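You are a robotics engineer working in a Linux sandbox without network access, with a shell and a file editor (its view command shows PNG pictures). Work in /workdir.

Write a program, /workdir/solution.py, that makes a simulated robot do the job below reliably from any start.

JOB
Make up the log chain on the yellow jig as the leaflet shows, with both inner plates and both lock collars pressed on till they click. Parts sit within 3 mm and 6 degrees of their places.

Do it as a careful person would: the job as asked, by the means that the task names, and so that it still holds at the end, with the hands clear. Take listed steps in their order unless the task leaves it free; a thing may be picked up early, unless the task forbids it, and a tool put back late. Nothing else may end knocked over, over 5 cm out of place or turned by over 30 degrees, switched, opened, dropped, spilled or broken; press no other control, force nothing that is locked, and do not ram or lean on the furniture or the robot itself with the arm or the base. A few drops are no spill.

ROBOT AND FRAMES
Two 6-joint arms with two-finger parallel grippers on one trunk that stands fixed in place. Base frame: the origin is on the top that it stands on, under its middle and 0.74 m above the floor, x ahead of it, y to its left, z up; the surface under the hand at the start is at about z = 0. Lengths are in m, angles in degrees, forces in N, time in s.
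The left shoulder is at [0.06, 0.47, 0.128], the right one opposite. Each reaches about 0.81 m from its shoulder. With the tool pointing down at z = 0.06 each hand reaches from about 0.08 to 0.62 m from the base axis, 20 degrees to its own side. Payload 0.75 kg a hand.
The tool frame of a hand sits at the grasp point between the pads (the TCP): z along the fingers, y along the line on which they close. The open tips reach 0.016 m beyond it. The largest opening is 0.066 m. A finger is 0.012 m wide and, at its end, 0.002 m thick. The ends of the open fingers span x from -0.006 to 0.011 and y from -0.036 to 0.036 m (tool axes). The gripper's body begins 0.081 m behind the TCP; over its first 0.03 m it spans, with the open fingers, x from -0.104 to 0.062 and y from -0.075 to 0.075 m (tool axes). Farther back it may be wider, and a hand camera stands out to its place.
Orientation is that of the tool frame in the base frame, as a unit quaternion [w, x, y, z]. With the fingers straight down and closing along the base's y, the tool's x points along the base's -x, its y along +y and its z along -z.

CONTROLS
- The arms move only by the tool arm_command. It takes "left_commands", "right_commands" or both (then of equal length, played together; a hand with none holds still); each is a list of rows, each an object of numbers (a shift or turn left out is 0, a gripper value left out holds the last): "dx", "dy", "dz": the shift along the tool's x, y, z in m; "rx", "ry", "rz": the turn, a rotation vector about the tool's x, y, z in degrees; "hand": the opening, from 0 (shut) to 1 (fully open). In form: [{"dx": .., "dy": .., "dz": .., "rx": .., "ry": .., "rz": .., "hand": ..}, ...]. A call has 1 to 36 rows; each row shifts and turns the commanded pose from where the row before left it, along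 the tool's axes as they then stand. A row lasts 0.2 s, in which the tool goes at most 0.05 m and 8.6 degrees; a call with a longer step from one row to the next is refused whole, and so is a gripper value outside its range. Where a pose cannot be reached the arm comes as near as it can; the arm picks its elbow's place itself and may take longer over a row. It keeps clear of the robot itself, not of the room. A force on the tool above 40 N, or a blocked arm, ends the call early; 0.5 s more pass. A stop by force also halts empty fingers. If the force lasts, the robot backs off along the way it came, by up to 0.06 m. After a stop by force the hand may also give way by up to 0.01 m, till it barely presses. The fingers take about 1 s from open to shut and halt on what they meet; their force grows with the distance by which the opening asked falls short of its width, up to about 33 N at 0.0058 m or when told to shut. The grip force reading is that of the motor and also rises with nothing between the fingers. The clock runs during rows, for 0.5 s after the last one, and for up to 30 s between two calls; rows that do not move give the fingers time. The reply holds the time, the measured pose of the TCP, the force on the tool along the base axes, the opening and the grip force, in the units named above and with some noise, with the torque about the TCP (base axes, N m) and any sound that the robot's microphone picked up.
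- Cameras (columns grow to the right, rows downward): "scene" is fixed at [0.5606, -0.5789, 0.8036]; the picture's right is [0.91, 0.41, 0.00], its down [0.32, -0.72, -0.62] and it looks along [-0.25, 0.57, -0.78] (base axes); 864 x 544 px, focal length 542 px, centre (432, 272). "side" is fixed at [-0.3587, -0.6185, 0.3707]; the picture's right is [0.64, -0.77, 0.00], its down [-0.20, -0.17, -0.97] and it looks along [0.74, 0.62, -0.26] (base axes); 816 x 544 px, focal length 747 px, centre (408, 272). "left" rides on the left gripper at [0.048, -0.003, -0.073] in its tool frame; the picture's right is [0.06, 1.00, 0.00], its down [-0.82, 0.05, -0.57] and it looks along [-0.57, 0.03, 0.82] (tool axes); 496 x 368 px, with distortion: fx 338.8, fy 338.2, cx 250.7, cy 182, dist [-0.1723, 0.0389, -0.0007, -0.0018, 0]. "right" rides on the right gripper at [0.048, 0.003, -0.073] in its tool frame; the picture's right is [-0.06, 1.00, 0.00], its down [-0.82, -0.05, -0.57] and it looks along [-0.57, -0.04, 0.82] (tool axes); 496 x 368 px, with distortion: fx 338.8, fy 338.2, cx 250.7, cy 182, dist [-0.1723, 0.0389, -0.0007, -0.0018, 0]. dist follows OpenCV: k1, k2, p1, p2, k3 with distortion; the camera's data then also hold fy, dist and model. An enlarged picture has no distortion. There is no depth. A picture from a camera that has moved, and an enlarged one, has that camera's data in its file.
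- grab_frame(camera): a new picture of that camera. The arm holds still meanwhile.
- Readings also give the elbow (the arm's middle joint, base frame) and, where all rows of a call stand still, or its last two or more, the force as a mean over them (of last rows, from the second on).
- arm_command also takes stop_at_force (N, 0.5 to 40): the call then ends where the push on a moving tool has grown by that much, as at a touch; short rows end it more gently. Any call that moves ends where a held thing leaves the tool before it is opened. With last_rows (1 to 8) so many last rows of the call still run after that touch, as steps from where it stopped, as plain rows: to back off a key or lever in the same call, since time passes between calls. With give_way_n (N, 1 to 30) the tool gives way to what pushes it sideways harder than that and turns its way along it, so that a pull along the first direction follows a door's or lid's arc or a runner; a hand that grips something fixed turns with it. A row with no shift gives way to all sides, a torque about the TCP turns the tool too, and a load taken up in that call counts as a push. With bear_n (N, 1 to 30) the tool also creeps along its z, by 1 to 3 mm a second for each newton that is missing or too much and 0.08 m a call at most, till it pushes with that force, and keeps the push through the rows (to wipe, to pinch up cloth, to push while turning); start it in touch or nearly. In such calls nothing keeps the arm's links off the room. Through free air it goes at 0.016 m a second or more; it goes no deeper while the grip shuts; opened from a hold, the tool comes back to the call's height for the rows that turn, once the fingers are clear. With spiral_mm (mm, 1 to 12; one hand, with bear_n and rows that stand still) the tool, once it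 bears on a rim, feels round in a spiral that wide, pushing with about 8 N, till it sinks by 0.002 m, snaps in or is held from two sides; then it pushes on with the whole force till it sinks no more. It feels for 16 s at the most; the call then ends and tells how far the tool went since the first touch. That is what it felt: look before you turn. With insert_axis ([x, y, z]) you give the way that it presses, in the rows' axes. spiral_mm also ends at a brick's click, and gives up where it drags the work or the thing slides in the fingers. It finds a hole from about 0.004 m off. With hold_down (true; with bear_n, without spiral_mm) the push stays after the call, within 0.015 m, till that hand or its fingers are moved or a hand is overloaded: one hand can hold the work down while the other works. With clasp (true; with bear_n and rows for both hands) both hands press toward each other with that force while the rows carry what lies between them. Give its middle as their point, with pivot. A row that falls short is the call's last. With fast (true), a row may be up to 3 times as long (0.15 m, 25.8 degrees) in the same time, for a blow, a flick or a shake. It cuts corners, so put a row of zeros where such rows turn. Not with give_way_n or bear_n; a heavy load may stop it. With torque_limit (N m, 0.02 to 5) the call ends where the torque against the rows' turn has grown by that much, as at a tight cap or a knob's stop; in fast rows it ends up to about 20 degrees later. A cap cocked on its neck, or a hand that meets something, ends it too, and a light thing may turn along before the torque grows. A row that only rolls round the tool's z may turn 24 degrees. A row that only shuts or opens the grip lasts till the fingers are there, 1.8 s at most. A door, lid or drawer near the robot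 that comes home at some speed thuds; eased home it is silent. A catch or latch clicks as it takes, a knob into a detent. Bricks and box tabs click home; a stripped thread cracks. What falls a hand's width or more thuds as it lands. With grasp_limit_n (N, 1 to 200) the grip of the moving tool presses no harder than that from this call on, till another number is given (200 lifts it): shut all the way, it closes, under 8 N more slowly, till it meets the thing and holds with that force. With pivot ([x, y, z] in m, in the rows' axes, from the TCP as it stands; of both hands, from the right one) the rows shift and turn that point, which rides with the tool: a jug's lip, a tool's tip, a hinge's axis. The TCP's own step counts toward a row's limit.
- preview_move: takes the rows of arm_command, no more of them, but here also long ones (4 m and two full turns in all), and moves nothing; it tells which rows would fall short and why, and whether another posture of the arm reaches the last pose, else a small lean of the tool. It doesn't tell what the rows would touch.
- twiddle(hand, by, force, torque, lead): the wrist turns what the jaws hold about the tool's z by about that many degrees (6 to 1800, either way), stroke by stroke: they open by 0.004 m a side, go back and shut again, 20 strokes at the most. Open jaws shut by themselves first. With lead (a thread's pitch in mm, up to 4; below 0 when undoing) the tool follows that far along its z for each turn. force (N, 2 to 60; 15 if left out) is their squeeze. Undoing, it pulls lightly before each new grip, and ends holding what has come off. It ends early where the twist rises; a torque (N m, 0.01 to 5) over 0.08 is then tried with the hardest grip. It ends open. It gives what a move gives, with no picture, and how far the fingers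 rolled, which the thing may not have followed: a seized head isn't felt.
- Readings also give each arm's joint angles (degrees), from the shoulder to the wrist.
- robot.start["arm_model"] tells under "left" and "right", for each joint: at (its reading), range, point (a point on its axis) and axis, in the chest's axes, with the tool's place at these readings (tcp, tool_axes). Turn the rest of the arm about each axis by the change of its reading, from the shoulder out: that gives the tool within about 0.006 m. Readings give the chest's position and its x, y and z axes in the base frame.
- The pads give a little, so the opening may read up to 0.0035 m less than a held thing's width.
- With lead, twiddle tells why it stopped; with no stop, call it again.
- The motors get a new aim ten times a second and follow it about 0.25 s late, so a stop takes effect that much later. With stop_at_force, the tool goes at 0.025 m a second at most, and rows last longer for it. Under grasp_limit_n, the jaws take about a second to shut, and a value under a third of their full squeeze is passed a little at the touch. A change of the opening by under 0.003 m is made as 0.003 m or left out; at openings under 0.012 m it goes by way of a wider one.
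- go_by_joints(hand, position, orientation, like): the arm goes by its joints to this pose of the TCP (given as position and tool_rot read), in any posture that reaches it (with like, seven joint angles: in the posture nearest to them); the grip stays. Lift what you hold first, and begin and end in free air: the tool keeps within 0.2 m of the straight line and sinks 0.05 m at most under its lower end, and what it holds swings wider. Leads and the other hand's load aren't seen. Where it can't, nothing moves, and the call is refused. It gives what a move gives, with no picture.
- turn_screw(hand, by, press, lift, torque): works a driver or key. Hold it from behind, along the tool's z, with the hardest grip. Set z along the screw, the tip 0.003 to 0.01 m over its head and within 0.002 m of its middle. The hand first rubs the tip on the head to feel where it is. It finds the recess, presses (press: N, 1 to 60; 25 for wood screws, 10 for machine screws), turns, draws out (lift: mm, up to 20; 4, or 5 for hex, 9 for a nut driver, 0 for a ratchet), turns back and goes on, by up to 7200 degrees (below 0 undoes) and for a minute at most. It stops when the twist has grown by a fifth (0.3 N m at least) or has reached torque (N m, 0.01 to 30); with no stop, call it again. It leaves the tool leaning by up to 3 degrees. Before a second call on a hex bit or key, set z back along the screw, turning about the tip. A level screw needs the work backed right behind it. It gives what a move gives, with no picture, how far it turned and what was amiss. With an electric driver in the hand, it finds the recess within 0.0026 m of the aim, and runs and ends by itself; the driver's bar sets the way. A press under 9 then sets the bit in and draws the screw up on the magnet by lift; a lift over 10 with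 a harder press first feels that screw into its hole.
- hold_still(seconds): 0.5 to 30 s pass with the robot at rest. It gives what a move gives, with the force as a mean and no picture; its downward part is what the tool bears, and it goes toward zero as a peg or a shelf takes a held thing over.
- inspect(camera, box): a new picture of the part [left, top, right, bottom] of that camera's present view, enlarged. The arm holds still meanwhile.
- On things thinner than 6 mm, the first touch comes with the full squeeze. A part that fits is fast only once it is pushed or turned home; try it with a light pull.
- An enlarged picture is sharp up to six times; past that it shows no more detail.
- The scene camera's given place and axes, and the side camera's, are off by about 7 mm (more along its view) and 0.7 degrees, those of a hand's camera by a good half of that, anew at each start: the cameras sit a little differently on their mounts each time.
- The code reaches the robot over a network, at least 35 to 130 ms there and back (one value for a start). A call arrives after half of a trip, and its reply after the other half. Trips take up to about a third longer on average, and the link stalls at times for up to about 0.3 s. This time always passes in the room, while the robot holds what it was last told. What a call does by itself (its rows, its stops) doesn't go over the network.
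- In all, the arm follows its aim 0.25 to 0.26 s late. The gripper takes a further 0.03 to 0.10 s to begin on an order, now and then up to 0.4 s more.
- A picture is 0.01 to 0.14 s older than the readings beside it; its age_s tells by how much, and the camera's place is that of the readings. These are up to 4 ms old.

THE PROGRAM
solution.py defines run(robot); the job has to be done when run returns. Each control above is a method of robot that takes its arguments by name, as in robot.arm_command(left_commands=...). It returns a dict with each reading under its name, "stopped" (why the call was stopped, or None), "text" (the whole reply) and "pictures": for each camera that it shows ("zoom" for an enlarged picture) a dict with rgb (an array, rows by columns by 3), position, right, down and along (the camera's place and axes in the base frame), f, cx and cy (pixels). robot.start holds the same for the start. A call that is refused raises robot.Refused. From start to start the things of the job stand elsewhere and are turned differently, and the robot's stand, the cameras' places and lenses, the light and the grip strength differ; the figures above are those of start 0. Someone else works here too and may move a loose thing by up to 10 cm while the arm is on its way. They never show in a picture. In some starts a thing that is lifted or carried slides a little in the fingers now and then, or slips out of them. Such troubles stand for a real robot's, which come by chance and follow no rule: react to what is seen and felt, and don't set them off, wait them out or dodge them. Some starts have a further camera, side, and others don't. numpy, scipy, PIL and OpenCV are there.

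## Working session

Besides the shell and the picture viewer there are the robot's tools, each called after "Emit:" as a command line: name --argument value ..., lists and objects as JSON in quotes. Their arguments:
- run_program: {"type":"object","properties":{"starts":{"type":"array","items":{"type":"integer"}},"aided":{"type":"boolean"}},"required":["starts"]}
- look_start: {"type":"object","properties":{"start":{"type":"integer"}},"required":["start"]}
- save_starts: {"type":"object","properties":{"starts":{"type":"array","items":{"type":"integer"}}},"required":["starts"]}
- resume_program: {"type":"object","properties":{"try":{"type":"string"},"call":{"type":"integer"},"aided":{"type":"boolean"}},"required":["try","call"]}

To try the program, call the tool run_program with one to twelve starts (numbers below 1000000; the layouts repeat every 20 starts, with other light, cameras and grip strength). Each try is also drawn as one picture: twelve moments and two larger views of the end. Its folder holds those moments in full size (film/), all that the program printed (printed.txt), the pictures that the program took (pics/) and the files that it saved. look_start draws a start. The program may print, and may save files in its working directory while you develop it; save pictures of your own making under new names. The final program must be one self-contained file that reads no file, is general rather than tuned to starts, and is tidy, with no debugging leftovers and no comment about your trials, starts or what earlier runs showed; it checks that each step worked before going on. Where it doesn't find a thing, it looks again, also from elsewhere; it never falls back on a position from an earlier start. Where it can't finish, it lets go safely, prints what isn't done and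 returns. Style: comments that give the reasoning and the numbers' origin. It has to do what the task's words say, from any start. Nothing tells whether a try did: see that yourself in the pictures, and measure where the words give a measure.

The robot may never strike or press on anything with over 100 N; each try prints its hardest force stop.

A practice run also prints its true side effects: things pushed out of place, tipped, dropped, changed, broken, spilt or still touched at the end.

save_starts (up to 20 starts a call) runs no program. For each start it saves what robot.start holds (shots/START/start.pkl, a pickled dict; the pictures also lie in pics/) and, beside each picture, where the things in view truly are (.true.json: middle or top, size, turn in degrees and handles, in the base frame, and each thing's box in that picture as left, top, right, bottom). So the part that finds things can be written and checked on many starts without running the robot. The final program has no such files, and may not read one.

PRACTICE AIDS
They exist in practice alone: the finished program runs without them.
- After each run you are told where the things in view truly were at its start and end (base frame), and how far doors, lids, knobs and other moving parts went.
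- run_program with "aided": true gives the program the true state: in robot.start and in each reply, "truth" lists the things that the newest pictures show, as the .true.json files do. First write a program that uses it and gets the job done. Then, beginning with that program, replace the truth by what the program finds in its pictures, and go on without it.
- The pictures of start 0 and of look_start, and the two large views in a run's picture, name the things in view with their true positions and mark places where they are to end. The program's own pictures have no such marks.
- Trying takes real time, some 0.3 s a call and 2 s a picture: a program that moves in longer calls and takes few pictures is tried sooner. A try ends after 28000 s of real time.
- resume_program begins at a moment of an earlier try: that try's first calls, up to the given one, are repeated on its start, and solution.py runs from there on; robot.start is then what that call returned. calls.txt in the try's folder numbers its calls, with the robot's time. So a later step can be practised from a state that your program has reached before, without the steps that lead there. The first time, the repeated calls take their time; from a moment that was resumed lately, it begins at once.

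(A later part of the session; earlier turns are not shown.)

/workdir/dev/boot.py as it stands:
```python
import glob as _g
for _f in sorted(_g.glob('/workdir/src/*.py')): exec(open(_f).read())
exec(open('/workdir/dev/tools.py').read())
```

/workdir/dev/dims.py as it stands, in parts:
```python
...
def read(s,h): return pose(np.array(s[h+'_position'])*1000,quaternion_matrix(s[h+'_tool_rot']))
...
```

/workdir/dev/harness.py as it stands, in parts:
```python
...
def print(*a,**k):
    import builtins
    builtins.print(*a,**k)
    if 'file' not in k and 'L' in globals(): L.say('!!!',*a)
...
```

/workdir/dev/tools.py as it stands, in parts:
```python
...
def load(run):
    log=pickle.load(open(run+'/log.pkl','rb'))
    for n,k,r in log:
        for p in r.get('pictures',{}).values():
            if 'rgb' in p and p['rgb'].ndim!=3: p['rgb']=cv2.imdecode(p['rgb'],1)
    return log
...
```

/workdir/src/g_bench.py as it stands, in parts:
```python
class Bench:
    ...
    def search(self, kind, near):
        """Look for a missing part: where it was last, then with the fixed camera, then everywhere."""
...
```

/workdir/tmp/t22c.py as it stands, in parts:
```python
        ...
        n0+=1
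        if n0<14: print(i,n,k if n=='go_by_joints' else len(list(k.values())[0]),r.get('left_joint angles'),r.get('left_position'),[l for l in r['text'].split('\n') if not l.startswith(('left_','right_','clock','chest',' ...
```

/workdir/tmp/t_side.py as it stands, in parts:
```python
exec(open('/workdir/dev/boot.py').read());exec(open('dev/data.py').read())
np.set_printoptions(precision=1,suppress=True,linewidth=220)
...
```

Emit:
run_program --starts '[22,23,39,27,24,25,30,34,35,37,38,41]' --aided true

```text
start 22: the program ran to its end; ended at 1491 s after 750 calls; force stops 0; side effects: none; picture: runs/020_start22/film.png
truly, at the start (base frame, m): pin link middle [0.322, 0.211, 0.029], turned -139.0 degrees; bush link middle [0.44, 0.246, 0.017], turned -68.0 degrees; chain roller middle [0.425, 0.039, 0.013], turned -135.0 degrees; chain roller middle [0.25, 0.093, 0.013], turned 94.0 degrees; brass shim middle [0.184, -0.054, 0.001], turned 144.0 degrees; bush link middle [0.194, 0.267, 0.017], turned 63.0 degrees; chain roller middle [0.429, -0.167, 0.013], turned -98.0 degrees; chain roller middle [0.183, 0.073, 0.013], turned 6.0 degrees; brass shim middle [0.131, -0.014, 0.001], turned 23.0 degrees; spur plate middle [0.474, -0.257, 0.014], turned -76.0 degrees; inner plate middle [0.179, -0.258, 0.002], turned -71.0 degrees; lock collar middle [0.479, -0.058, 0.006], turned -63.0 degrees; inner plate middle [0.264, -0.265, 0.014], turned -88.0 degrees; lock collar middle [0.491, -0.142, 0.006], turned 61.0 degrees; sanding arbor middle [0.305, -0.43, 0.061], turned -90.0 degrees; pilot drill middle [0.305, -0.49, 0.059], turned 90.0 degrees
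truly, at the end (base frame, m): pin link middle [0.355, -0.025, 0.041], turned 90.0 degrees; bush link middle [0.355, -0.091, 0.033], turned -90.0 degrees; chain roller middle [0.354, 0.008, 0.033], turned -136.0 degrees; chain roller middle [0.356, -0.058, 0.033], turned 44.0 degrees; brass shim middle [0.355, -0.058, 0.052], turned 116.0 degrees; bush link middle [0.355, 0.041, 0.033], turned -90.0 degrees; chain roller middle [0.355, -0.124, 0.033], turned -82.0 degrees; chain roller middle [0.354, 0.074, 0.033], turned 37.0 degrees; brass shim middle [0.355, 0.008, 0.052], turned -176.0 degrees; spur plate middle [0.367, -0.026, 0.055], turned -90.0 degrees; inner plate middle [0.355, 0.041, 0.049], turned 90.0 degrees; lock collar middle [0.355, 0.008, 0.063], turned -64.0 degrees; inner plate middle [0.355, -0.091, 0.049], turned -90.0 degrees; lock collar middle [0.355, -0.058, 0.063], turned 109.0 degrees; pilot drill middle [0.305, -0.49, 0.059], turned 90.0 degrees; sanding arbor middle [0.305, -0.43, 0.061], turned -90.0 degrees
roller: stopped in row 1 (right hand): the held thing left the tool; the commanded pose is now the measured one
roller: stopped in row 1 (right hand): the held thing left the tool; the commanded pose is now the measured one
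shim: the fingers closed to 6 mm
shim: the fingers closed to 0 mm
shim: the fingers closed to 0 mm
shim: the fingers closed to 0 mm
shim: the fingers closed to 0 mm
shim: stopped in row 2 (right hand): the held thing left the tool; the commanded pose is now the measured one
shim: the fingers closed to 0 mm
The chain is made up; both inner plates and both collars have clicked.
real 2317 cpu 186

start 23: the program ran to its end; ended at 922 s after 527 calls; force stops 0; side effects: none; picture: runs/020_start23/film.png
truly, at the start (base frame, m): pin link middle [0.047, 0.238, 0.029], turned -172.0 degrees; bush link middle [0.12, -0.032, 0.017], turned 76.0 degrees; chain roller middle [0.437, 0.312, 0.013], turned 41.0 degrees; chain roller middle [0.204, 0.278, 0.013], turned 24.0 degrees; brass shim middle [0.45, 0.389, 0.001], turned -158.0 degrees; bush link middle [0.354, 0.301, 0.017], turned -110.0 degrees; chain roller middle [0.382, 0.169, 0.013], turned -161.0 degrees; chain roller middle [0.226, 0.032, 0.013], turned -130.0 degrees; brass shim middle [0.067, 0.167, 0.001], turned 137.0 degrees; spur plate middle [0.427, -0.183, 0.013], turned -89.0 degrees; inner plate middle [0.199, -0.095, 0.009], turned -89.0 degrees; lock collar middle [0.405, -0.008, 0.006], turned 98.0 degrees; inner plate middle [0.28, -0.2, 0.013], turned -91.0 degrees; lock collar middle [0.345, -0.093, 0.006], turned 173.0 degrees; sanding arbor middle [0.255, -0.33, 0.061], turned -90.0 degrees; leaflet middle [0.596, 0.082, 0.133], turned -91.0 degrees
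truly, at the end (base frame, m): pin link middle [0.305, 0.074, 0.041], turned 89.0 degrees; bush link middle [0.304, 0.009, 0.033], turned -90.0 degrees; chain roller middle [0.304, 0.108, 0.033], turned 15.0 degrees; chain roller middle [0.305, 0.173, 0.033], turned 28.0 degrees; brass shim middle [0.304, 0.042, 0.052], turned 154.0 degrees; bush link middle [0.305, 0.14, 0.033], turned -90.0 degrees; chain roller middle [0.304, 0.042, 0.033], turned -174.0 degrees; chain roller middle [0.305, -0.025, 0.033], turned -145.0 degrees; brass shim middle [0.305, 0.107, 0.052], turned 137.0 degrees; spur plate middle [0.317, 0.074, 0.055], turned -91.0 degrees; inner plate middle [0.305, 0.14, 0.049], turned -90.0 degrees; lock collar middle [0.305, 0.107, 0.063], turned -82.0 degrees; inner plate middle [0.304, 0.009, 0.049], turned 90.0 degrees; lock collar middle [0.304, 0.041, 0.063], turned 173.0 degrees; pilot drill middle [0.255, -0.39, 0.059], turned 90.0 degrees; brass washer middle [0.385, -0.425, 0.014], turned 90.0 degrees
The chain is made up; both inner plates and both collars have clicked.
real 1552 cpu 76

start 39: the program ran to its end; ended at 855 s after 518 calls; force stops 0; side effects: none; picture: runs/020_start39/film.png
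truly, at the start (base frame, m): pin link middle [0.389, 0.244, 0.029], turned 52.0 degrees; bush link middle [0.238, 0.201, 0.017], turned -14.0 degrees; chain roller middle [0.354, 0.163, 0.013], turned -6.0 degrees; chain roller middle [0.276, -0.059, 0.013], turned 150.0 degrees; brass shim middle [0.446, -0.177, 0.001], turned 108.0 degrees; bush link middle [0.432, 0.097, 0.017], turned -88.0 degrees; chain roller middle [0.505, -0.037, 0.013], turned 177.0 degrees; chain roller middle [0.221, -0.111, 0.013], turned 50.0 degrees; brass shim middle [0.311, 0.064, 0.008], turned -86.0 degrees; spur plate middle [0.46, -0.264, 0.014], turned -85.0 degrees; inner plate middle [0.251, -0.26, 0.009], turned -90.0 degrees; lock collar middle [0.466, 0.224, 0.006], turned -158.0 degrees; inner plate middle [0.364, -0.265, 0.014], turned -91.0 degrees; lock collar middle [0.45, -0.116, 0.006], turned -136.0 degrees; sanding arbor middle [0.305, -0.43, 0.061], turned -90.0 degrees; pilot drill middle [0.305, -0.49, 0.059], turned 90.0 degrees
truly, at the end (base frame, m): pin link middle [0.355, -0.026, 0.041], turned -89.0 degrees; bush link middle [0.355, -0.091, 0.033], turned -90.0 degrees; chain roller middle [0.354, 0.074, 0.033], turned -20.0 degrees; chain roller middle [0.355, -0.059, 0.033], turned 127.0 degrees; brass shim middle [0.355, -0.059, 0.052], turned 122.0 degrees; bush link middle [0.354, 0.041, 0.033], turned 89.0 degrees; chain roller middle [0.354, 0.007, 0.033], turned -168.0 degrees; chain roller middle [0.356, -0.125, 0.033], turned 40.0 degrees; brass shim middle [0.354, 0.007, 0.052], turned 35.0 degrees; spur plate middle [0.367, -0.025, 0.055], turned -90.0 degrees; inner plate middle [0.355, -0.091, 0.049], turned -90.0 degrees; lock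 collar middle [0.354, 0.007, 0.063], turned 174.0 degrees; inner plate middle [0.354, 0.041, 0.049], turned 90.0 degrees; lock collar middle [0.355, -0.059, 0.063], turned -120.0 degrees; pilot drill middle [0.305, -0.49, 0.059], turned 90.0 degrees; sanding arbor middle [0.305, -0.43, 0.061], turned -90.0 degrees
roller: it isn't between the fingers
The chain is made up; both inner plates and both collars have clicked.
real 1454 cpu 93

start 27: the program ran to its end; ended at 780 s after 410 calls; force stops 0; side effects: none; picture: runs/020_start27/film.png
truly, at the start (base frame, m): pin link middle [0.187, 0.218, 0.029], turned -5.0 degrees; bush link middle [0.208, 0.32, 0.017], turned 3.0 degrees; chain roller middle [0.301, 0.36, 0.013], turned 135.0 degrees; chain roller middle [0.163, 0.035, 0.013], turned 176.0 degrees; brass shim middle [0.13, 0.111, 0.001], turned 9.0 degrees; bush link middle [0.059, 0.317, 0.017], turned -117.0 degrees; chain roller middle [0.098, -0.111, 0.013], turned 6.0 degrees; chain roller middle [0.091, -0.166, 0.013], turned -51.0 degrees; brass shim middle [0.192, 0.119, 0.001], turned 127.0 degrees; spur plate middle [0.332, -0.21, 0.014], turned -90.0 degrees; inner plate middle [0.173, -0.214, 0.014], turned -94.0 degrees; lock collar middle [0.333, -0.039, 0.006], turned 99.0 degrees; inner plate middle [0.237, -0.211, 0.014], turned -77.0 degrees; lock collar middle [0.317, -0.29, 0.006], turned 175.0 degrees; leaflet middle [0.516, 0.118, 0.133], turned -89.0 degrees; wide washer middle [0.335, -0.4, 0.014], turned 90.0 degrees
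truly, at the end (base frame, m): pin link middle [0.255, 0.024, 0.041], turned 91.0 degrees; bush link middle [0.255, -0.041, 0.033], turned 89.0 degrees; chain roller middle [0.255, 0.123, 0.033], turned 106.0 degrees; chain roller middle [0.255, 0.057, 0.033], turned 150.0 degrees; brass shim middle [0.13, 0.111, 0.001], turned 9.0 degrees; bush link middle [0.255, 0.091, 0.033], turned -90.0 degrees; chain roller middle [0.256, -0.009, 0.033], turned 109.0 degrees; chain roller middle [0.255, -0.075, 0.033], turned -7.0 degrees; brass shim middle [0.192, 0.119, 0.001], turned 127.0 degrees; spur plate middle [0.332, -0.21, 0.014], turned -90.0 degrees; inner plate middle [0.255, -0.041, 0.049], turned -91.0 degrees; lock collar middle [0.333, -0.039, 0.006], turned 99.0 degrees; inner plate middle [0.213, 0.07, 0.011], turned 80.0 degrees; lock collar middle [0.317, -0.29, 0.006], turned 175.0 degrees; brass washer middle [0.335, -0.475, 0.014], turned 90.0 degrees; pilot drill middle [0.205, -0.44, 0.059], turned 90.0 degrees
pin link: it isn't between the fingers
bush link: it isn't in its place
inner plate: stopped in row 5 (right hand): the held thing left the tool; the commanded pose is now the measured one
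inner plate: it isn't in its place
inner plate: no grip is free
inner plate: no grip is free
inner plate: no grip is free
inner plate: no grip is free
inner plate: no grip is free
inner plate: no grip is free
inner plate: no grip is free
inner plate: no grip is free
inner plate: no grip is free
inner plate: no grip is free
inner plate: no grip is free
Giving up: no grip is free. Not done: inner plate, shim, spur plate, lock collar.
real 1300 cpu 145

start 24: the program ran to its end; ended at 852 s after 501 calls; force stops 0; side effects: none; picture: runs/020_start24/film.png
truly, at the start (base frame, m): pin link middle [0.199, 0.285, 0.029], turned 97.0 degrees; bush link middle [0.185, 0.049, 0.017], turned 45.0 degrees; chain roller middle [0.065, 0.207, 0.013], turned -54.0 degrees; chain roller middle [0.103, -0.135, 0.013], turned -178.0 degrees; brass shim middle [0.397, 0.021, 0.008], turned -71.0 degrees; bush link middle [0.281, 0.235, 0.017], turned 65.0 degrees; chain roller middle [0.404, 0.257, 0.013], turned 58.0 degrees; chain roller middle [0.052, -0.11, 0.013], turned -67.0 degrees; brass shim middle [0.348, 0.194, 0.001], turned 69.0 degrees; spur plate middle [0.412, -0.214, 0.014], turned -105.0 degrees; inner plate middle [0.239, -0.213, 0.014], turned -101.0 degrees; lock collar middle [0.399, 0.187, 0.006], turned 100.0 degrees; inner plate middle [0.3, -0.204, 0.014], turned -95.0 degrees; lock collar middle [0.481, -0.264, 0.006], turned 17.0 degrees; sanding arbor middle [0.255, -0.38, 0.061], turned -90.0 degrees; leaflet middle [0.574, 0.014, 0.133], turned -92.0 degrees
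truly, at the end (base frame, m): pin link middle [0.304, 0.025, 0.041], turned 90.0 degrees; bush link middle [0.305, -0.041, 0.033], turned 91.0 degrees; chain roller middle [0.304, 0.124, 0.033], turned -100.0 degrees; chain roller middle [0.306, -0.074, 0.033], turned 170.0 degrees; brass shim middle [0.304, -0.008, 0.052], turned 162.0 degrees; bush link middle [0.304, 0.091, 0.033], turned 89.0 degrees; chain roller middle [0.304, 0.058, 0.033], turned 29.0 degrees; chain roller middle [0.304, -0.008, 0.033], turned 101.0 degrees; brass shim middle [0.304, 0.058, 0.052], turned 53.0 degrees; spur plate middle [0.316, 0.025, 0.055], turned -90.0 degrees; inner plate middle [0.305, -0.041, 0.049], turned -89.0 degrees; lock collar middle [0.304, 0.058, 0.063], turned 84.0 degrees; inner plate middle [0.304, 0.091, 0.049], turned -91.0 degrees; lock collar middle [0.304, -0.008, 0.063], turned 123.0 degrees; pilot drill middle [0.255, -0.44, 0.059], turned 90.0 degrees; thumb screw middle [0.255, -0.49, 0.034], turned 90.0 degrees
inner plate: stopped in row 8 (right hand): the held thing left the tool; the commanded pose is now the measured one
The chain is made up; both inner plates and both collars have clicked.
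real 1529 cpu 90

start 25: the program ran to its end; ended at 834 s after 487 calls; force stops 0; side effects: none; picture: runs/020_start25/film.png
truly, at the start (base frame, m): pin link middle [0.253, 0.281, 0.029], turned -174.0 degrees; bush link middle [0.481, 0.243, 0.017], turned 103.0 degrees; chain roller middle [0.295, 0.391, 0.013], turned -120.0 degrees; chain roller middle [0.35, 0.269, 0.013], turned -109.0 degrees; brass shim middle [0.498, 0.02, 0.001], turned 87.0 degrees; bush link middle [0.397, 0.391, 0.017], turned 29.0 degrees; chain roller middle [0.132, 0.028, 0.013], turned -104.0 degrees; chain roller middle [0.24, 0.049, 0.013], turned -146.0 degrees; brass shim middle [0.309, 0.059, 0.007], turned 144.0 degrees; spur plate middle [0.479, -0.17, 0.014], turned -99.0 degrees; inner plate middle [0.3, -0.202, 0.013], turned -89.0 degrees; lock collar middle [0.435, 0.013, 0.006], turned 74.0 degrees; inner plate middle [0.255, -0.055, 0.002], turned -97.0 degrees; lock collar middle [0.386, -0.24, 0.006], turned -25.0 degrees; sanding arbor middle [0.305, -0.33, 0.061], turned -90.0 degrees; leaflet middle [0.648, 0.051, 0.133], turned -90.0 degrees
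truly, at the end (base frame, m): pin link middle [0.355, 0.075, 0.041], turned -90.0 degrees; bush link middle [0.355, 0.009, 0.033], turned 90.0 degrees; chain roller middle [0.354, 0.173, 0.033], turned -147.0 degrees; chain roller middle [0.354, 0.107, 0.033], turned -137.0 degrees; brass shim middle [0.355, 0.042, 0.052], turned 75.0 degrees; bush link middle [0.355, 0.141, 0.033], turned 89.0 degrees; chain roller middle [0.354, -0.025, 0.033], turned 5.0 degrees; chain roller middle [0.354, 0.042, 0.033], turned -130.0 degrees; brass shim middle [0.355, 0.107, 0.052], turned 85.0 degrees; spur plate middle [0.366, 0.074, 0.055], turned -90.0 degrees; inner plate middle [0.355, 0.009, 0.049], turned 90.0 degrees; lock collar middle [0.355, 0.108, 0.063], turned 88.0 degrees; inner plate middle [0.355, 0.141, 0.049], turned 90.0 degrees; lock collar middle [0.355, 0.042, 0.063], turned 154.0 degrees; pilot drill middle [0.305, -0.39, 0.059], turned 90.0 degrees; thumb screw middle [0.305, -0.44, 0.034], turned 90.0 degrees
The chain is made up; both inner plates and both collars have clicked.
real 1515 cpu 89

start 30: the program ran to its end; ended at 1042 s after 542 calls; force stops 0; side effects: none; picture: runs/020_start30/film.png
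truly, at the start (base frame, m): pin link middle [0.24, 0.283, 0.029], turned 4.0 degrees; bush link middle [0.14, 0.116, 0.017], turned 11.0 degrees; chain roller middle [0.216, 0.2, 0.013], turned 56.0 degrees; chain roller middle [0.389, 0.162, 0.013], turned -109.0 degrees; brass shim middle [0.544, 0.224, 0.001], turned 59.0 degrees; bush link middle [0.309, 0.189, 0.017], turned 43.0 degrees; chain roller middle [0.179, 0.032, 0.013], turned -167.0 degrees; chain roller middle [0.402, -0.124, 0.013], turned 171.0 degrees; brass shim middle [0.384, -0.073, 0.012], turned 40.0 degrees; spur plate middle [0.43, -0.261, 0.014], turned -102.0 degrees; inner plate middle [0.166, -0.27, 0.002], turned -71.0 degrees; lock collar middle [0.391, -0.076, 0.006], turned 116.0 degrees; inner plate middle [0.193, -0.147, 0.002], turned -119.0 degrees; lock collar middle [0.377, -0.176, 0.006], turned -49.0 degrees; leaflet middle [0.589, -0.025, 0.133], turned -90.0 degrees; sanding arbor middle [0.255, -0.43, 0.061], turned -90.0 degrees
truly, at the end (base frame, m): pin link middle [0.305, -0.026, 0.041], turned 90.0 degrees; bush link middle [0.305, -0.091, 0.033], turned -90.0 degrees; chain roller middle [0.305, 0.073, 0.033], turned 57.0 degrees; chain roller middle [0.305, 0.008, 0.033], turned -107.0 degrees; brass shim middle [0.305, -0.059, 0.052], turned 38.0 degrees; bush link middle [0.305, 0.041, 0.033], turned 90.0 degrees; chain roller middle [0.305, -0.125, 0.033], turned -122.0 degrees; chain roller middle [0.305, -0.058, 0.033], turned 114.0 degrees; brass shim middle [0.305, 0.008, 0.052], turned -59.0 degrees; spur plate middle [0.317, -0.026, 0.055], turned -90.0 degrees; inner plate middle [0.305, 0.041, 0.049], turned 90.0 degrees; lock collar middle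 [0.305, 0.007, 0.063], turned 38.0 degrees; inner plate middle [0.305, -0.091, 0.049], turned -90.0 degrees; lock collar middle [0.305, -0.059, 0.063], turned -32.0 degrees; pilot drill middle [0.255, -0.49, 0.059], turned 90.0 degrees; sanding arbor middle [0.255, -0.43, 0.061], turned -90.0 degrees
roller: it isn't between the fingers
shim: it isn't between the fingers
shim: it isn't between the fingers
shim: it isn't between the fingers
shim: it isn't between the fingers
shim: it isn't between the fingers
The chain is made up; both inner plates and both collars have clicked.
real 1725 cpu 145

start 34: the program ran to its end; ended at 854 s after 483 calls; force stops 0; side effects: none; picture: runs/020_start34/film.png
truly, at the start (base frame, m): pin link middle [0.205, 0.384, 0.029], turned 133.0 degrees; bush link middle [0.376, 0.386, 0.017], turned 60.0 degrees; chain roller middle [0.117, 0.163, 0.013], turned 54.0 degrees; chain roller middle [0.238, 0.304, 0.013], turned 101.0 degrees; brass shim middle [0.201, -0.002, 0.001], turned 1.0 degrees; bush link middle [0.5, 0.358, 0.017], turned 78.0 degrees; chain roller middle [0.355, 0.126, 0.013], turned -50.0 degrees; chain roller middle [0.337, 0.275, 0.013], turned 75.0 degrees; brass shim middle [0.343, -0.206, 0.007], turned -6.0 degrees; spur plate middle [0.438, -0.171, 0.014], turned -96.0 degrees; inner plate middle [0.176, -0.106, 0.002], turned -82.0 degrees; lock collar middle [0.449, 0.107, 0.006], turned -161.0 degrees; inner plate middle [0.279, -0.156, 0.014], turned -92.0 degrees; lock collar middle [0.303, -0.274, 0.006], turned -170.0 degrees; leaflet middle [0.595, 0.067, 0.133], turned -89.0 degrees; sanding arbor middle [0.255, -0.33, 0.061], turned -90.0 degrees
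truly, at the end (base frame, m): pin link middle [0.304, 0.074, 0.041], turned 90.0 degrees; bush link middle [0.305, 0.141, 0.033], turned 89.0 degrees; chain roller middle [0.304, -0.024, 0.033], turned 131.0 degrees; chain roller middle [0.304, 0.041, 0.033], turned 89.0 degrees; brass shim middle [0.304, 0.042, 0.052], turned 18.0 degrees; bush link middle [0.304, 0.009, 0.033], turned 90.0 degrees; chain roller middle [0.305, 0.174, 0.033], turned -65.0 degrees; chain roller middle [0.304, 0.107, 0.033], turned 57.0 degrees; brass shim middle [0.305, 0.107, 0.052], turned 163.0 degrees; spur plate middle [0.317, 0.075, 0.055], turned -90.0 degrees; inner plate middle [0.305, 0.141, 0.049], turned -90.0 degrees; lock collar middle [0.305, 0.107, 0.063], turned 140.0 degrees; inner plate middle [0.304, 0.009, 0.049], turned -90.0 degrees; lock collar middle [0.304, 0.041, 0.063], turned 83.0 degrees; pilot drill middle [0.255, -0.39, 0.059], turned 90.0 degrees; brass washer middle [0.385, -0.425, 0.014], turned 90.0 degrees
The chain is made up; both inner plates and both collars have clicked.
real 1500 cpu 84

start 35: the program ran to its end; ended at 893 s after 524 calls; force stops 0; side effects: none; picture: runs/020_start35/film.png
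truly, at the start (base frame, m): pin link middle [0.453, 0.38, 0.029], turned 6.0 degrees; bush link middle [0.087, 0.289, 0.017], turned 34.0 degrees; chain roller middle [0.435, 0.145, 0.013], turned -114.0 degrees; chain roller middle [0.284, 0.07, 0.013], turned 75.0 degrees; brass shim middle [0.465, -0.072, 0.001], turned -3.0 degrees; bush link middle [0.226, 0.224, 0.017], turned 76.0 degrees; chain roller middle [0.197, -0.166, 0.013], turned -113.0 degrees; chain roller middle [0.16, 0.116, 0.013], turned -169.0 degrees; brass shim middle [0.461, 0.267, 0.001], turned -23.0 degrees; spur plate middle [0.445, -0.249, 0.014], turned -88.0 degrees; inner plate middle [0.274, -0.204, 0.014], turned -91.0 degrees; lock collar middle [0.376, 0.242, 0.006], turned -158.0 degrees; inner plate middle [0.355, -0.21, 0.014], turned -90.0 degrees; lock collar middle [0.345, -0.224, 0.006], turned 104.0 degrees; sanding arbor middle [0.305, -0.38, 0.061], turned -90.0 degrees; pilot drill middle [0.305, -0.44, 0.059], turned 90.0 degrees
truly, at the end (base frame, m): pin link middle [0.354, 0.025, 0.041], turned 90.0 degrees; bush link middle [0.354, -0.041, 0.033], turned -89.0 degrees; chain roller middle [0.355, 0.124, 0.033], turned -113.0 degrees; chain roller middle [0.353, 0.058, 0.033], turned 81.0 degrees; brass shim middle [0.354, -0.008, 0.052], turned 13.0 degrees; bush link middle [0.354, 0.091, 0.033], turned 89.0 degrees; chain roller middle [0.355, -0.075, 0.033], turned -124.0 degrees; chain roller middle [0.354, -0.008, 0.033], turned -139.0 degrees; brass shim middle [0.354, 0.058, 0.052], turned -51.0 degrees; spur plate middle [0.367, 0.025, 0.055], turned -90.0 degrees; inner plate middle [0.354, -0.041, 0.049], turned -89.0 degrees; lock collar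 middle [0.354, 0.058, 0.063], turned 170.0 degrees; inner plate middle [0.354, 0.091, 0.049], turned -91.0 degrees; lock collar middle [0.354, -0.008, 0.063], turned 86.0 degrees; pilot drill middle [0.305, -0.44, 0.059], turned 90.0 degrees; thumb screw middle [0.305, -0.49, 0.034], turned 90.0 degrees
The chain is made up; both inner plates and both collars have clicked.
real 1547 cpu 115

start 37: the program ran to its end; ended at 989 s after 559 calls; force stops 0; side effects: none; picture: runs/020_start37/film.png
truly, at the start (base frame, m): pin link middle [0.153, -0.005, 0.029], turned 93.0 degrees; bush link middle [0.129, 0.122, 0.017], turned -131.0 degrees; chain roller middle [0.431, -0.07, 0.013], turned 69.0 degrees; chain roller middle [0.47, 0.224, 0.013], turned -70.0 degrees; brass shim middle [0.323, 0.095, 0.013], turned 142.0 degrees; bush link middle [0.255, -0.023, 0.017], turned 109.0 degrees; chain roller middle [0.266, -0.114, 0.013], turned -11.0 degrees; chain roller middle [0.116, -0.154, 0.013], turned 125.0 degrees; brass shim middle [0.327, 0.175, 0.001], turned -99.0 degrees; spur plate middle [0.458, -0.172, 0.014], turned -90.0 degrees; inner plate middle [0.305, -0.204, 0.014], turned -89.0 degrees; lock collar middle [0.484, -0.031, 0.006], turned -6.0 degrees; inner plate middle [0.362, -0.246, 0.014], turned -90.0 degrees; lock collar middle [0.553, -0.274, 0.006], turned 99.0 degrees; sanding arbor middle [0.305, -0.38, 0.061], turned -90.0 degrees; leaflet middle [0.639, 0.025, 0.133], turned -90.0 degrees
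truly, at the end (base frame, m): pin link middle [0.355, 0.025, 0.041], turned -89.0 degrees; bush link middle [0.355, -0.041, 0.033], turned -90.0 degrees; chain roller middle [0.354, -0.009, 0.033], turned 82.0 degrees; chain roller middle [0.354, 0.123, 0.033], turned -85.0 degrees; brass shim middle [0.354, 0.057, 0.052], turned -150.0 degrees; bush link middle [0.354, 0.091, 0.033], turned -91.0 degrees; chain roller middle [0.355, -0.074, 0.033], turned -25.0 degrees; brass shim middle [0.355, -0.008, 0.052], turned -87.0 degrees; spur plate middle [0.367, 0.025, 0.055], turned -89.0 degrees; inner plate middle [0.355, -0.041, 0.049], turned -89.0 degrees; lock collar middle [0.354, 0.058, 0.063], turned 24.0 degrees; inner plate middle [0.354, 0.091, 0.049], turned -91.0 degrees; lock collar middle [0.355, -0.008, 0.063], turned 51.0 degrees; pilot drill middle [0.305, -0.44, 0.059], turned 90.0 degrees; thumb screw middle [0.305, -0.49, 0.034], turned 90.0 degrees; sanding arbor middle [0.305, -0.38, 0.061], turned -90.0 degrees
inner plate: it isn't where it was
inner plate: it isn't where it was
inner plate: it isn't where it was
shim: it isn't where it was
shim: stopped in row 4 (left hand): the held thing left the tool; the commanded pose is now the measured one
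The chain is made up; both inner plates and both collars have clicked.
real 1706 cpu 145

start 38: the program ran to its end; ended at 1000 s after 562 calls; force stops 0; side effects: none; picture: runs/020_start38/film.png
truly, at the start (base frame, m): pin link middle [0.157, 0.132, 0.029], turned 54.0 degrees; bush link middle [0.208, 0.347, 0.017], turned -135.0 degrees; chain roller middle [0.279, 0.193, 0.013], turned -154.0 degrees; chain roller middle [0.447, 0.242, 0.013], turned -23.0 degrees; brass shim middle [0.288, -0.064, 0.001], turned 86.0 degrees; bush link middle [0.361, 0.321, 0.017], turned -96.0 degrees; chain roller middle [0.202, 0.237, 0.013], turned 94.0 degrees; chain roller middle [0.406, 0.166, 0.013], turned 97.0 degrees; brass shim middle [0.434, 0.351, 0.001], turned 11.0 degrees; spur plate middle [0.462, -0.212, 0.014], turned -95.0 degrees; inner plate middle [0.233, -0.221, 0.01], turned -70.0 degrees; lock collar middle [0.346, 0.229, 0.006], turned -66.0 degrees; inner plate middle [0.342, -0.185, 0.013], turned -90.0 degrees; lock collar middle [0.44, -0.027, 0.006], turned 147.0 degrees; sanding arbor middle [0.305, -0.38, 0.061], turned -90.0 degrees; pilot drill middle [0.305, -0.44, 0.059], turned 90.0 degrees
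truly, at the end (base frame, m): pin link middle [0.355, 0.026, 0.041], turned 90.0 degrees; bush link middle [0.355, -0.04, 0.033], turned 90.0 degrees; chain roller middle [0.354, 0.058, 0.033], turned -151.0 degrees; chain roller middle [0.355, -0.008, 0.033], turned -51.0 degrees; brass shim middle [0.354, -0.007, 0.052], turned -111.0 degrees; bush link middle [0.355, 0.091, 0.033], turned -90.0 degrees; chain roller middle [0.355, -0.074, 0.033], turned -103.0 degrees; chain roller middle [0.355, 0.124, 0.033], turned 82.0 degrees; brass shim middle [0.355, 0.058, 0.052], turned -35.0 degrees; spur plate middle [0.366, 0.025, 0.055], turned -90.0 degrees; inner plate middle [0.355, -0.04, 0.049], turned -90.0 degrees; lock collar middle [0.355, 0.059, 0.063], turned -79.0 degrees; inner plate middle [0.355, 0.091, 0.049], turned -90.0 degrees; lock collar middle [0.355, -0.007, 0.063], turned 159.0 degrees; pilot drill middle [0.305, -0.44, 0.059], turned 90.0 degrees; thumb screw middle [0.305, -0.49, 0.034], turned 90.0 degrees
pin link: it hasn't gone home
The chain is made up; both inner plates and both collars have clicked.
real 1660 cpu 80

start 41: the program ran to its end; ended at 1108 s after 612 calls; force stops 0; side effects: none; picture: runs/020_start41/film.png
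truly, at the start (base frame, m): pin link middle [0.17, 0.367, 0.029], turned -85.0 degrees; bush link middle [0.116, 0.106, 0.017], turned -83.0 degrees; chain roller middle [0.528, 0.332, 0.013], turned -26.0 degrees; chain roller middle [0.321, 0.28, 0.013], turned -140.0 degrees; brass shim middle [0.469, 0.213, 0.001], turned 115.0 degrees; bush link middle [0.412, 0.292, 0.017], turned 164.0 degrees; chain roller middle [0.173, 0.045, 0.013], turned -57.0 degrees; chain roller middle [0.184, 0.198, 0.013], turned 22.0 degrees; brass shim middle [0.246, -0.01, 0.001], turned -63.0 degrees; spur plate middle [0.459, -0.156, 0.014], turned -95.0 degrees; inner plate middle [0.227, -0.151, 0.002], turned -91.0 degrees; lock collar middle [0.455, 0.008, 0.006], turned 120.0 degrees; inner plate middle [0.353, -0.155, 0.014], turned -88.0 degrees; lock collar middle [0.436, -0.072, 0.006], turned 16.0 degrees; sanding arbor middle [0.305, -0.33, 0.061], turned -90.0 degrees; pilot drill middle [0.305, -0.39, 0.059], turned 90.0 degrees
truly, at the end (base frame, m): pin link middle [0.355, 0.076, 0.041], turned -90.0 degrees; bush link middle [0.355, 0.01, 0.033], turned 90.0 degrees; chain roller middle [0.355, 0.043, 0.033], turned -68.0 degrees; chain roller middle [0.354, 0.174, 0.033], turned -141.0 degrees; brass shim middle [0.354, 0.109, 0.052], turned 130.0 degrees; bush link middle [0.354, 0.141, 0.033], turned -90.0 degrees; chain roller middle [0.355, -0.023, 0.033], turned 98.0 degrees; chain roller middle [0.354, 0.108, 0.033], turned 42.0 degrees; brass shim middle [0.355, 0.043, 0.052], turned -61.0 degrees; spur plate middle [0.367, 0.075, 0.055], turned -89.0 degrees; inner plate middle [0.355, 0.01, 0.049], turned -90.0 degrees; lock collar middle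 [0.354, 0.109, 0.063], turned 139.0 degrees; inner plate middle [0.354, 0.141, 0.049], turned 90.0 degrees; lock collar middle [0.355, 0.043, 0.063], turned -44.0 degrees; pilot drill middle [0.305, -0.39, 0.059], turned 90.0 degrees; thumb screw middle [0.305, -0.44, 0.034], turned 90.0 degrees
pin link: it stops 4 mm short
pin link: it stops 4 mm short
pin link: it can't be held over its place
pin link: it can't be held over its place
pin link: it can't be held over its place
pin link: it isn't where it was
bush link: it isn't where it was
The chain is made up; both inner plates and both collars have clicked.
real 1797 cpu 99
```

```bash
cd /workdir; grep -n '!!!' runs/020_start27/trace.txt | head -8; awk '/advance inner plate 1/{f=1} f' runs/020_start27/trace.txt | cut -c1-200 | head -60; grep -B14 -A8 "bush link: it isn't in its place" runs/020_start27/trace.txt | cut -c1-200
```

```text
8:85 159s !!! pin link: it isn't between the fingers
73:157 284s !!! bush link: it isn't in its place
202:290 518s !!! inner plate: stopped in row 5 (right hand): the held thing left the tool; the commanded pose is now the measured one
267:378 704s !!! inner plate: it isn't in its place
275:389 737s !!! inner plate: no grip is free
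281:391 741s !!! inner plate: no grip is free
287:393 744s !!! inner plate: no grip is free
293:395 748s !!! inner plate: no grip is free
337 606s === advance inner plate 1
337 606s grip 1.83 right [ 238. -214.   14.] lean 10 partlean 0 gap 41.60 tips 9.00 q [ 59.  20. 110.  -2.  57. -37.] cpu 0.05
339 608s  close [('inner ', 0.59, 237.4, -213.6, 14.0, 0), ('spur p', 0.74, 320.5, -213.2, 15.1, 1), ('lock c', 0.9, 318.0, -293.5, 6.0, 0)]
339 608s grip 1.83 right [ 237. -214.   14.] lean 10 partlean 0 gap 41.60 tips 9.00 q [ 59.  20. 110.  -2.  57. -37.] cpu 0.05
343 618s  settle 1.69
344 618s  last look [-0.08 -0.01  0.68]
347 625s  settle 0.76
348 627s  lower short -0.29 miss 0.99 F [-0.4  0.6  1.8]
349 628s  gap 0 -> 31.00 29.7
351 630s  in hand 0.82 [ 3.4  -0.04 12.88] [ 11.01   0.33 -56.23] gap 31.00
351 630s placing (np.float64(0.97), array([256.,  88.,  47.]))
354 644s  settle 1.53
355 644s  in hand 0.77 [ 3.61 -0.03 15.39] [  9.8    0.21 -56.45] gap 31.00
355 644s  chain 0.74 [0.   0.59 0.71] drift [-0.18  0.4   0.36] [0.1  0.02 0.02]
355 644s  sight off [-0.61  1.8  27.13 -0.55  1.82 25.79]
359 658s  settle 0.50
360 658s  in hand 0.64 [ 2.62 -0.1  18.31] [  9.7    0.73 -56.46] gap 31.00
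360 658s  chain 0.57 [0.   0.87 0.7 ] drift [-0.   -0.7  -0.21] [ 0.07  0.05 -0.05]
360 658s  sight off [-0.35  1.21  3.99 -0.12  1.21  3.72]
365 677s  settle 0.60
366 677s  in hand 0.68 [ 2.62 -0.1  18.31] [  9.7    0.73 -56.46] gap 31.00
366 677s  chain 0.65 [0.   0.87 0.74] drift [-0.22  0.45  0.55] [ 0.06 -0.13  0.03]
366 677s  sight off [ 0.3  -0.9   7.56  0.46 -0.9   7.64]
370 691s  settle 0.58
371 691s  in hand 0.69 [ 2.62 -0.1  18.31] [  9.7    0.73 -56.46] gap 31.00
371 691s  chain 0.59 [0.   0.88 0.72] drift [-0.29 -0.76 -0.29] [-0.04 -0.05 -0.02]
371 691s  sight off [-1.16  1.12  8.31 -0.68  1.12  8.16]
373 695s   ## stopped in row 7 (right hand): the held thing left the tool; the commanded pose is now the measured one []
375 700s  gap 38.60 -> 39.10 0.0
378 704s  chain 0.62 [0. 0. 0.] drift [-0.72 -0.29  0.  ] [-0.06 -0.15  0.07]
378 704s  verify 0.30 [0. 0. 0.] [0. 0. 0.]
378 704s !!! inner plate: it isn't in its place
378 704s === advance inner plate 1
387 733s  close [('shim', np.float64(0.48), 132.0, 109.1, 1.3, 0), ('shim', 0.63, 194.3, 116.9, 1.3, 0), ('inner ', 0.58, 215.6, 67.9, 10.5, 24)]
387 733s found [(array([216.,  68.,  11.]), 24, 1.58)]
387 733s grip None cpu 0.07
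387 733s grip None cpu 0.07
387 733s grip None cpu 0.07
389 737s  close [('shim', np.float64(0.45), 132.0, 109.2, 1.3, 0), ('shim', 0.64, 194.4, 116.9, 1.3, 0), ('inner ', 0.57, 216.0, 67.9, 10.2, 23)]
389 737s !!! inner plate: no grip is free
389 737s === advance inner plate 1
389 737s grip None cpu 0.07
389 737s grip None cpu 0.07
389 737s grip None cpu 0.07
391 741s  close [('shim', np.float64(0.44), 131.8, 109.4, 1.3, 0), ('shim', 0.68, 194.1, 116.8, 1.3, 0), ('inner ', 0.6, 215.4, 67.8, 10.4, 23)]
391 741s !!! inner plate: no grip is free
391 741s === advance inner plate 1
391 741s grip None cpu 0.07
391 741s grip None cpu 0.07
391 741s grip None cpu 0.06
393 744s  close [('shim', np.float64(0.45), 131.8, 108.8, 1.3, 0), ('shim', 0.66, 194.3, 116.9, 1.3, 0), ('inner ', 0.57, 215.8, 67.8, 10.2, 23)]
393 744s !!! inner plate: no grip is free
393 744s === advance inner plate 1
393 744s grip None cpu 0.07
393 744s grip None cpu 0.07
393 744s grip None cpu 0.07
395 748s  close [('shim', np.float64(0.49), 131.8, 108.9, 1.3, 0), ('shim', 0.65, 194.4, 116.8, 1.3, 0), ('inner ', 0.6, 215.6, 67.7, 10.6, 24)]
395 748s !!! inner plate: no grip is free
395 748s === advance inner plate 1
395 748s grip None cpu 0.07
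140 257s === advance bush link 1
140 257s grip 6.84 left [ 62. 316.  16.] lean 30 partlean 0 gap 26.40 tips 21.22 q [-69.   8. 130. -24.  67. -28.] cpu 0.33
142 260s  close [('bush l', 0.54, 63.0, 314.9, 17.5, 0)]
142 260s grip 6.80 left [ 63. 315.  18.] lean 30 partlean 0 gap 26.40 tips 23.00 q [-69.   8. 130. -24.  67. -28.] cpu 0.31
145 268s  settle 0.34
146 268s  last look [-0.66  0.17  0.9 ]
148 272s  lower short -0.24 miss 1.62 F [ 1.7 -0.3  2.8]
149 273s  gap 0 -> 16.40 30.3
151 275s  in hand 0.62 [-10.63  32.98  35.71] [ 28.82  -0.19 -49.52] gap 16.40
151 275s placing (np.float64(3.6), array([257.,  88.,  16.]))
152 275s   ## stopped in row 10 (left hand): the held thing left the tool; the commanded pose is now the measured one []
154 281s  gap 23.40 -> 22.90 0.0
157 284s  chain 0.62 [0.63 0.57] drift [-0.83 -0.27  0.86] [-0.12 -0.2  -0.06]
157 284s  verify 0.30 [0. 0. 0.] [0. 0. 0.]
157 284s !!! bush link: it isn't in its place
157 284s === advance bush link 1
161 293s  close [('shim', 0.61, 195.1, 115.3, 1.3, 0), ('shim', 0.7, 132.2, 109.5, 1.3, 0), ('bush l', 0.55, 196.9, 122.5, 17.5, 0)]
161 293s found [(array([197., 123.,  18.]), 0, 1.55)]
161 293s grip 0.08 left [197. 123.  18.] lean 0 partlean 0 gap 26.40 tips 23.00 q [-69.  28.  94.  -2.  58. -62.] cpu 0.05
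163 298s  close [('shim', 0.61, 131.9, 109.0, 1.3, 0), ('shim', 0.61, 195.1, 115.3, 1.3, 0), ('bush l', 0.54, 197.2, 123.0, 17.5, 0)]
163 298s grip 0.08 left [197. 123.  18.] lean 0 partlean 0 gap 26.40 tips 23.00 q [-69.  28.  94.  -2.  58. -62.] cpu 0.05
167 309s  settle 1.04
168 309s  last look [-1.83 -0.35  2.22]
```

```bash
cd /workdir; cat > tmp/t_drops.py <<'E'
exec(open('/workdir/dev/boot.py').read());exec(open('dev/data.py').read())
import re
np.set_printoptions(precision=0,suppress=True,linewidth=220)
for run in sorted(sum((glob.glob(f'runs/{p}_start*') for p in sys.argv[1:]),[])):
    lines=open(run+'/trace.txt').read().split('\n');kind='';hand=[];t0=0;log=None
    for j,l in enumerate(lines):
        m=re.search(r'advance (.*) \d',l)
        if m: kind=m.group(1)
        if re.search(r' gap 0 ->',l): t0=int(l.split()[1][:-1]);hand=[]
        m=re.search(r'in hand \S+ \[(.*?)\]',l)
        if m: hand.append(round(float(m.group(1).split()[2])))
        if '##' in l and 'left the tool' in l:
            log=log or load(run);i=int(l.split()[0]);side='left' if 'left hand' in l else 'right'
            nxt=next((x for x in lines[j:] if ' found ' in x or ' verify ' in x and float(x.split()[3])>0.5),'')
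            print(run[5:],i,kind,'held',round(log[i][2]['clock']-t0),'s',hand,'at',np.array(log[i][2][side+'_position'])*1000,log[i][2].get('heard'),'|',re.sub(r'np.float64|array','',nxt)[:150])
E
python3 tmp/t_drops.py 017 018 019 020
```

```text
017_start1 271 inner plate held 4 s [17] at [ 249. -101.   82.] None | 276 470s found [(([ 355., -151.,    5.]), 0, 0.68), (([ 227., -157.,    3.]), 0, 0.79)]
017_start1 349 inner plate held 4 s [16] at [266.  55.  98.] None | 355 606s found [(([199.,  38.,   7.]), 1, 0.74)]
017_start1 371 inner plate held 9 s [16, 16] at [358. 136.  86.] None | 376 636s  verify 0.75 [-0.32 -0.13  2.06] [ 0.09  1.01 -0.3 ]
018_start14 260 inner plate held 5 s [16] at [276.   2. 104.] None | 265 468s found [(([215., -22.,   2.]), 0, 0.82), (([ 385., -372.,   15.]), 13, 0.62)]
018_start14 352 inner plate held 2 s [] at [212. -61.  40.] None | 358 654s found [(([216., -40.,   2.]), 0, 0.85)]
018_start14 373 inner plate held 4 s [16] at [268.   8. 104.] None | 377 686s found [(([216., -32.,   3.]), 0, 0.82)]
018_start15 237 roller held 2 s [] at [284.  66.  52.] None | 242 430s found [(([160., 121.,  13.]), 0, 1.63), (([436., 154.,  12.]), 1, 0.73), (([283.,  75.,  11.]), 0, 0.61)]
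018_start17 153 bush link held 4 s [19] at [232.  20.  92.] None | 158 287s found [(([160.,  66.,  20.]), 0, 0.68)]
018_start17 478 shim held 23 s [17, 17] at [360.  57.  91.] None | 487 858s found [(([324., 162.,  -2.]), 0, 0.88), (([382.,  81.,  12.]), 0, (0.58))]
018_start17 556 spur plate held 5 s [16] at [367.  16. 114.] None | 563 988s found [(([291.,  32.,   8.]), 0, 0.57)]
018_start17 630 spur plate held 6 s [20] at [274.  -4.  50.] None | 636 1136s found [(([257.,  17.,   3.]), 0, 0.79)]
018_start17 656 spur plate held 15 s [16, 16] at [366.  17.  88.] None | 661 1183s  verify 0.76 [ 0.6  -0.04 -1.23] [ 0.52 -1.06 -0.46]
018_start18 395 shim held 4 s [16] at [296. -68.  99.] None | 399 722s found [(([ 302., -113.,   16.]), 0, 0.63)]
018_start3 305 inner plate held 2 s [] at [ 276. -202.   52.] None | 310 567s found [(([ 215., -102.,    9.]), 12, (1.48)), (([ 284., -216.,   18.]), 0, 0.51)]
018_start3 391 inner plate held 3 s [] at [228. -34.  34.] None | 397 744s found [(([237., -36.,   4.]), 0, 0.88)]
018_start3 416 inner plate held 12 s [16, 16] at [315. 141. 107.] None | 420 782s  verify 0.78 [-1.87 -0.59  0.94] [ 1.68 -1.12 -0.77]
018_start5 320 inner plate held 27 s [15, 15, 18] at [352.   6. 103.] None | 403 737s found [(([343.,  23.,  34.]), 1, (0.53))]
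018_start7 417 shim held 2 s [] at [126. 116.  33.] None | 422 806s found [(([136., 123.,  -1.]), 0, 0.8)]
018_start8 430 spur plate held 4 s [12] at [ 443. -155.  106.] None | 
019_start20 166 bush link held 2 s [] at [468. 350.  66.] None | 173 336s found [(([458., 313.,  18.]), 0, 1.6)]
019_start33 324 inner plate held 2 s [] at [232. -48.  35.] None | 332 580s found [(([229., -38.,   2.]), 0, 1.83)]
020_start22 294 roller held 4 s [31] at [248.  83.  58.] None | 304 581s found [(([243.,  91.,  13.]), 0, 1.62)]
020_start22 319 roller held 4 s [27] at [243.  81.  57.] None | 329 634s found [(([249.,  82.,  13.]), 0, 1.63)]
020_start22 568 shim held 30 s [] at [118.  12.  30.] None | 619 1232s  verify 0.72 [-0.53  0.71 -0.  ] [-0.   -0.   -0.07]
020_start24 305 inner plate held 8 s [11] at [225. -37.  37.] None | 313 542s found [(([213., -35.,   2.]), 0, 1.78)]
020_start27 152 bush link held 6 s [36] at [255.  63. 128.] None | 161 293s found [(([197., 123.,  18.]), 0, 1.55)]
020_start27 289 inner plate held 1 s [] at [ 166. -211.   51.] None | 303 553s found [(([ 238., -214.,   14.]), 0, 1.57), (([ 174., -219.,   14.]), 0, 1.7)]
020_start27 373 inner plate held 70 s [13, 15, 18, 18, 18] at [248.  84.  99.] None | 387 733s found [(([216.,  68.,  11.]), 24, 1.58)]
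020_start37 405 shim held 2 s [] at [314.  89.  52.] None | 413 749s found [(([324., 174.,   1.]), 0, 1.47), (([319.,  85.,  13.]), 0, 1.67)]
```

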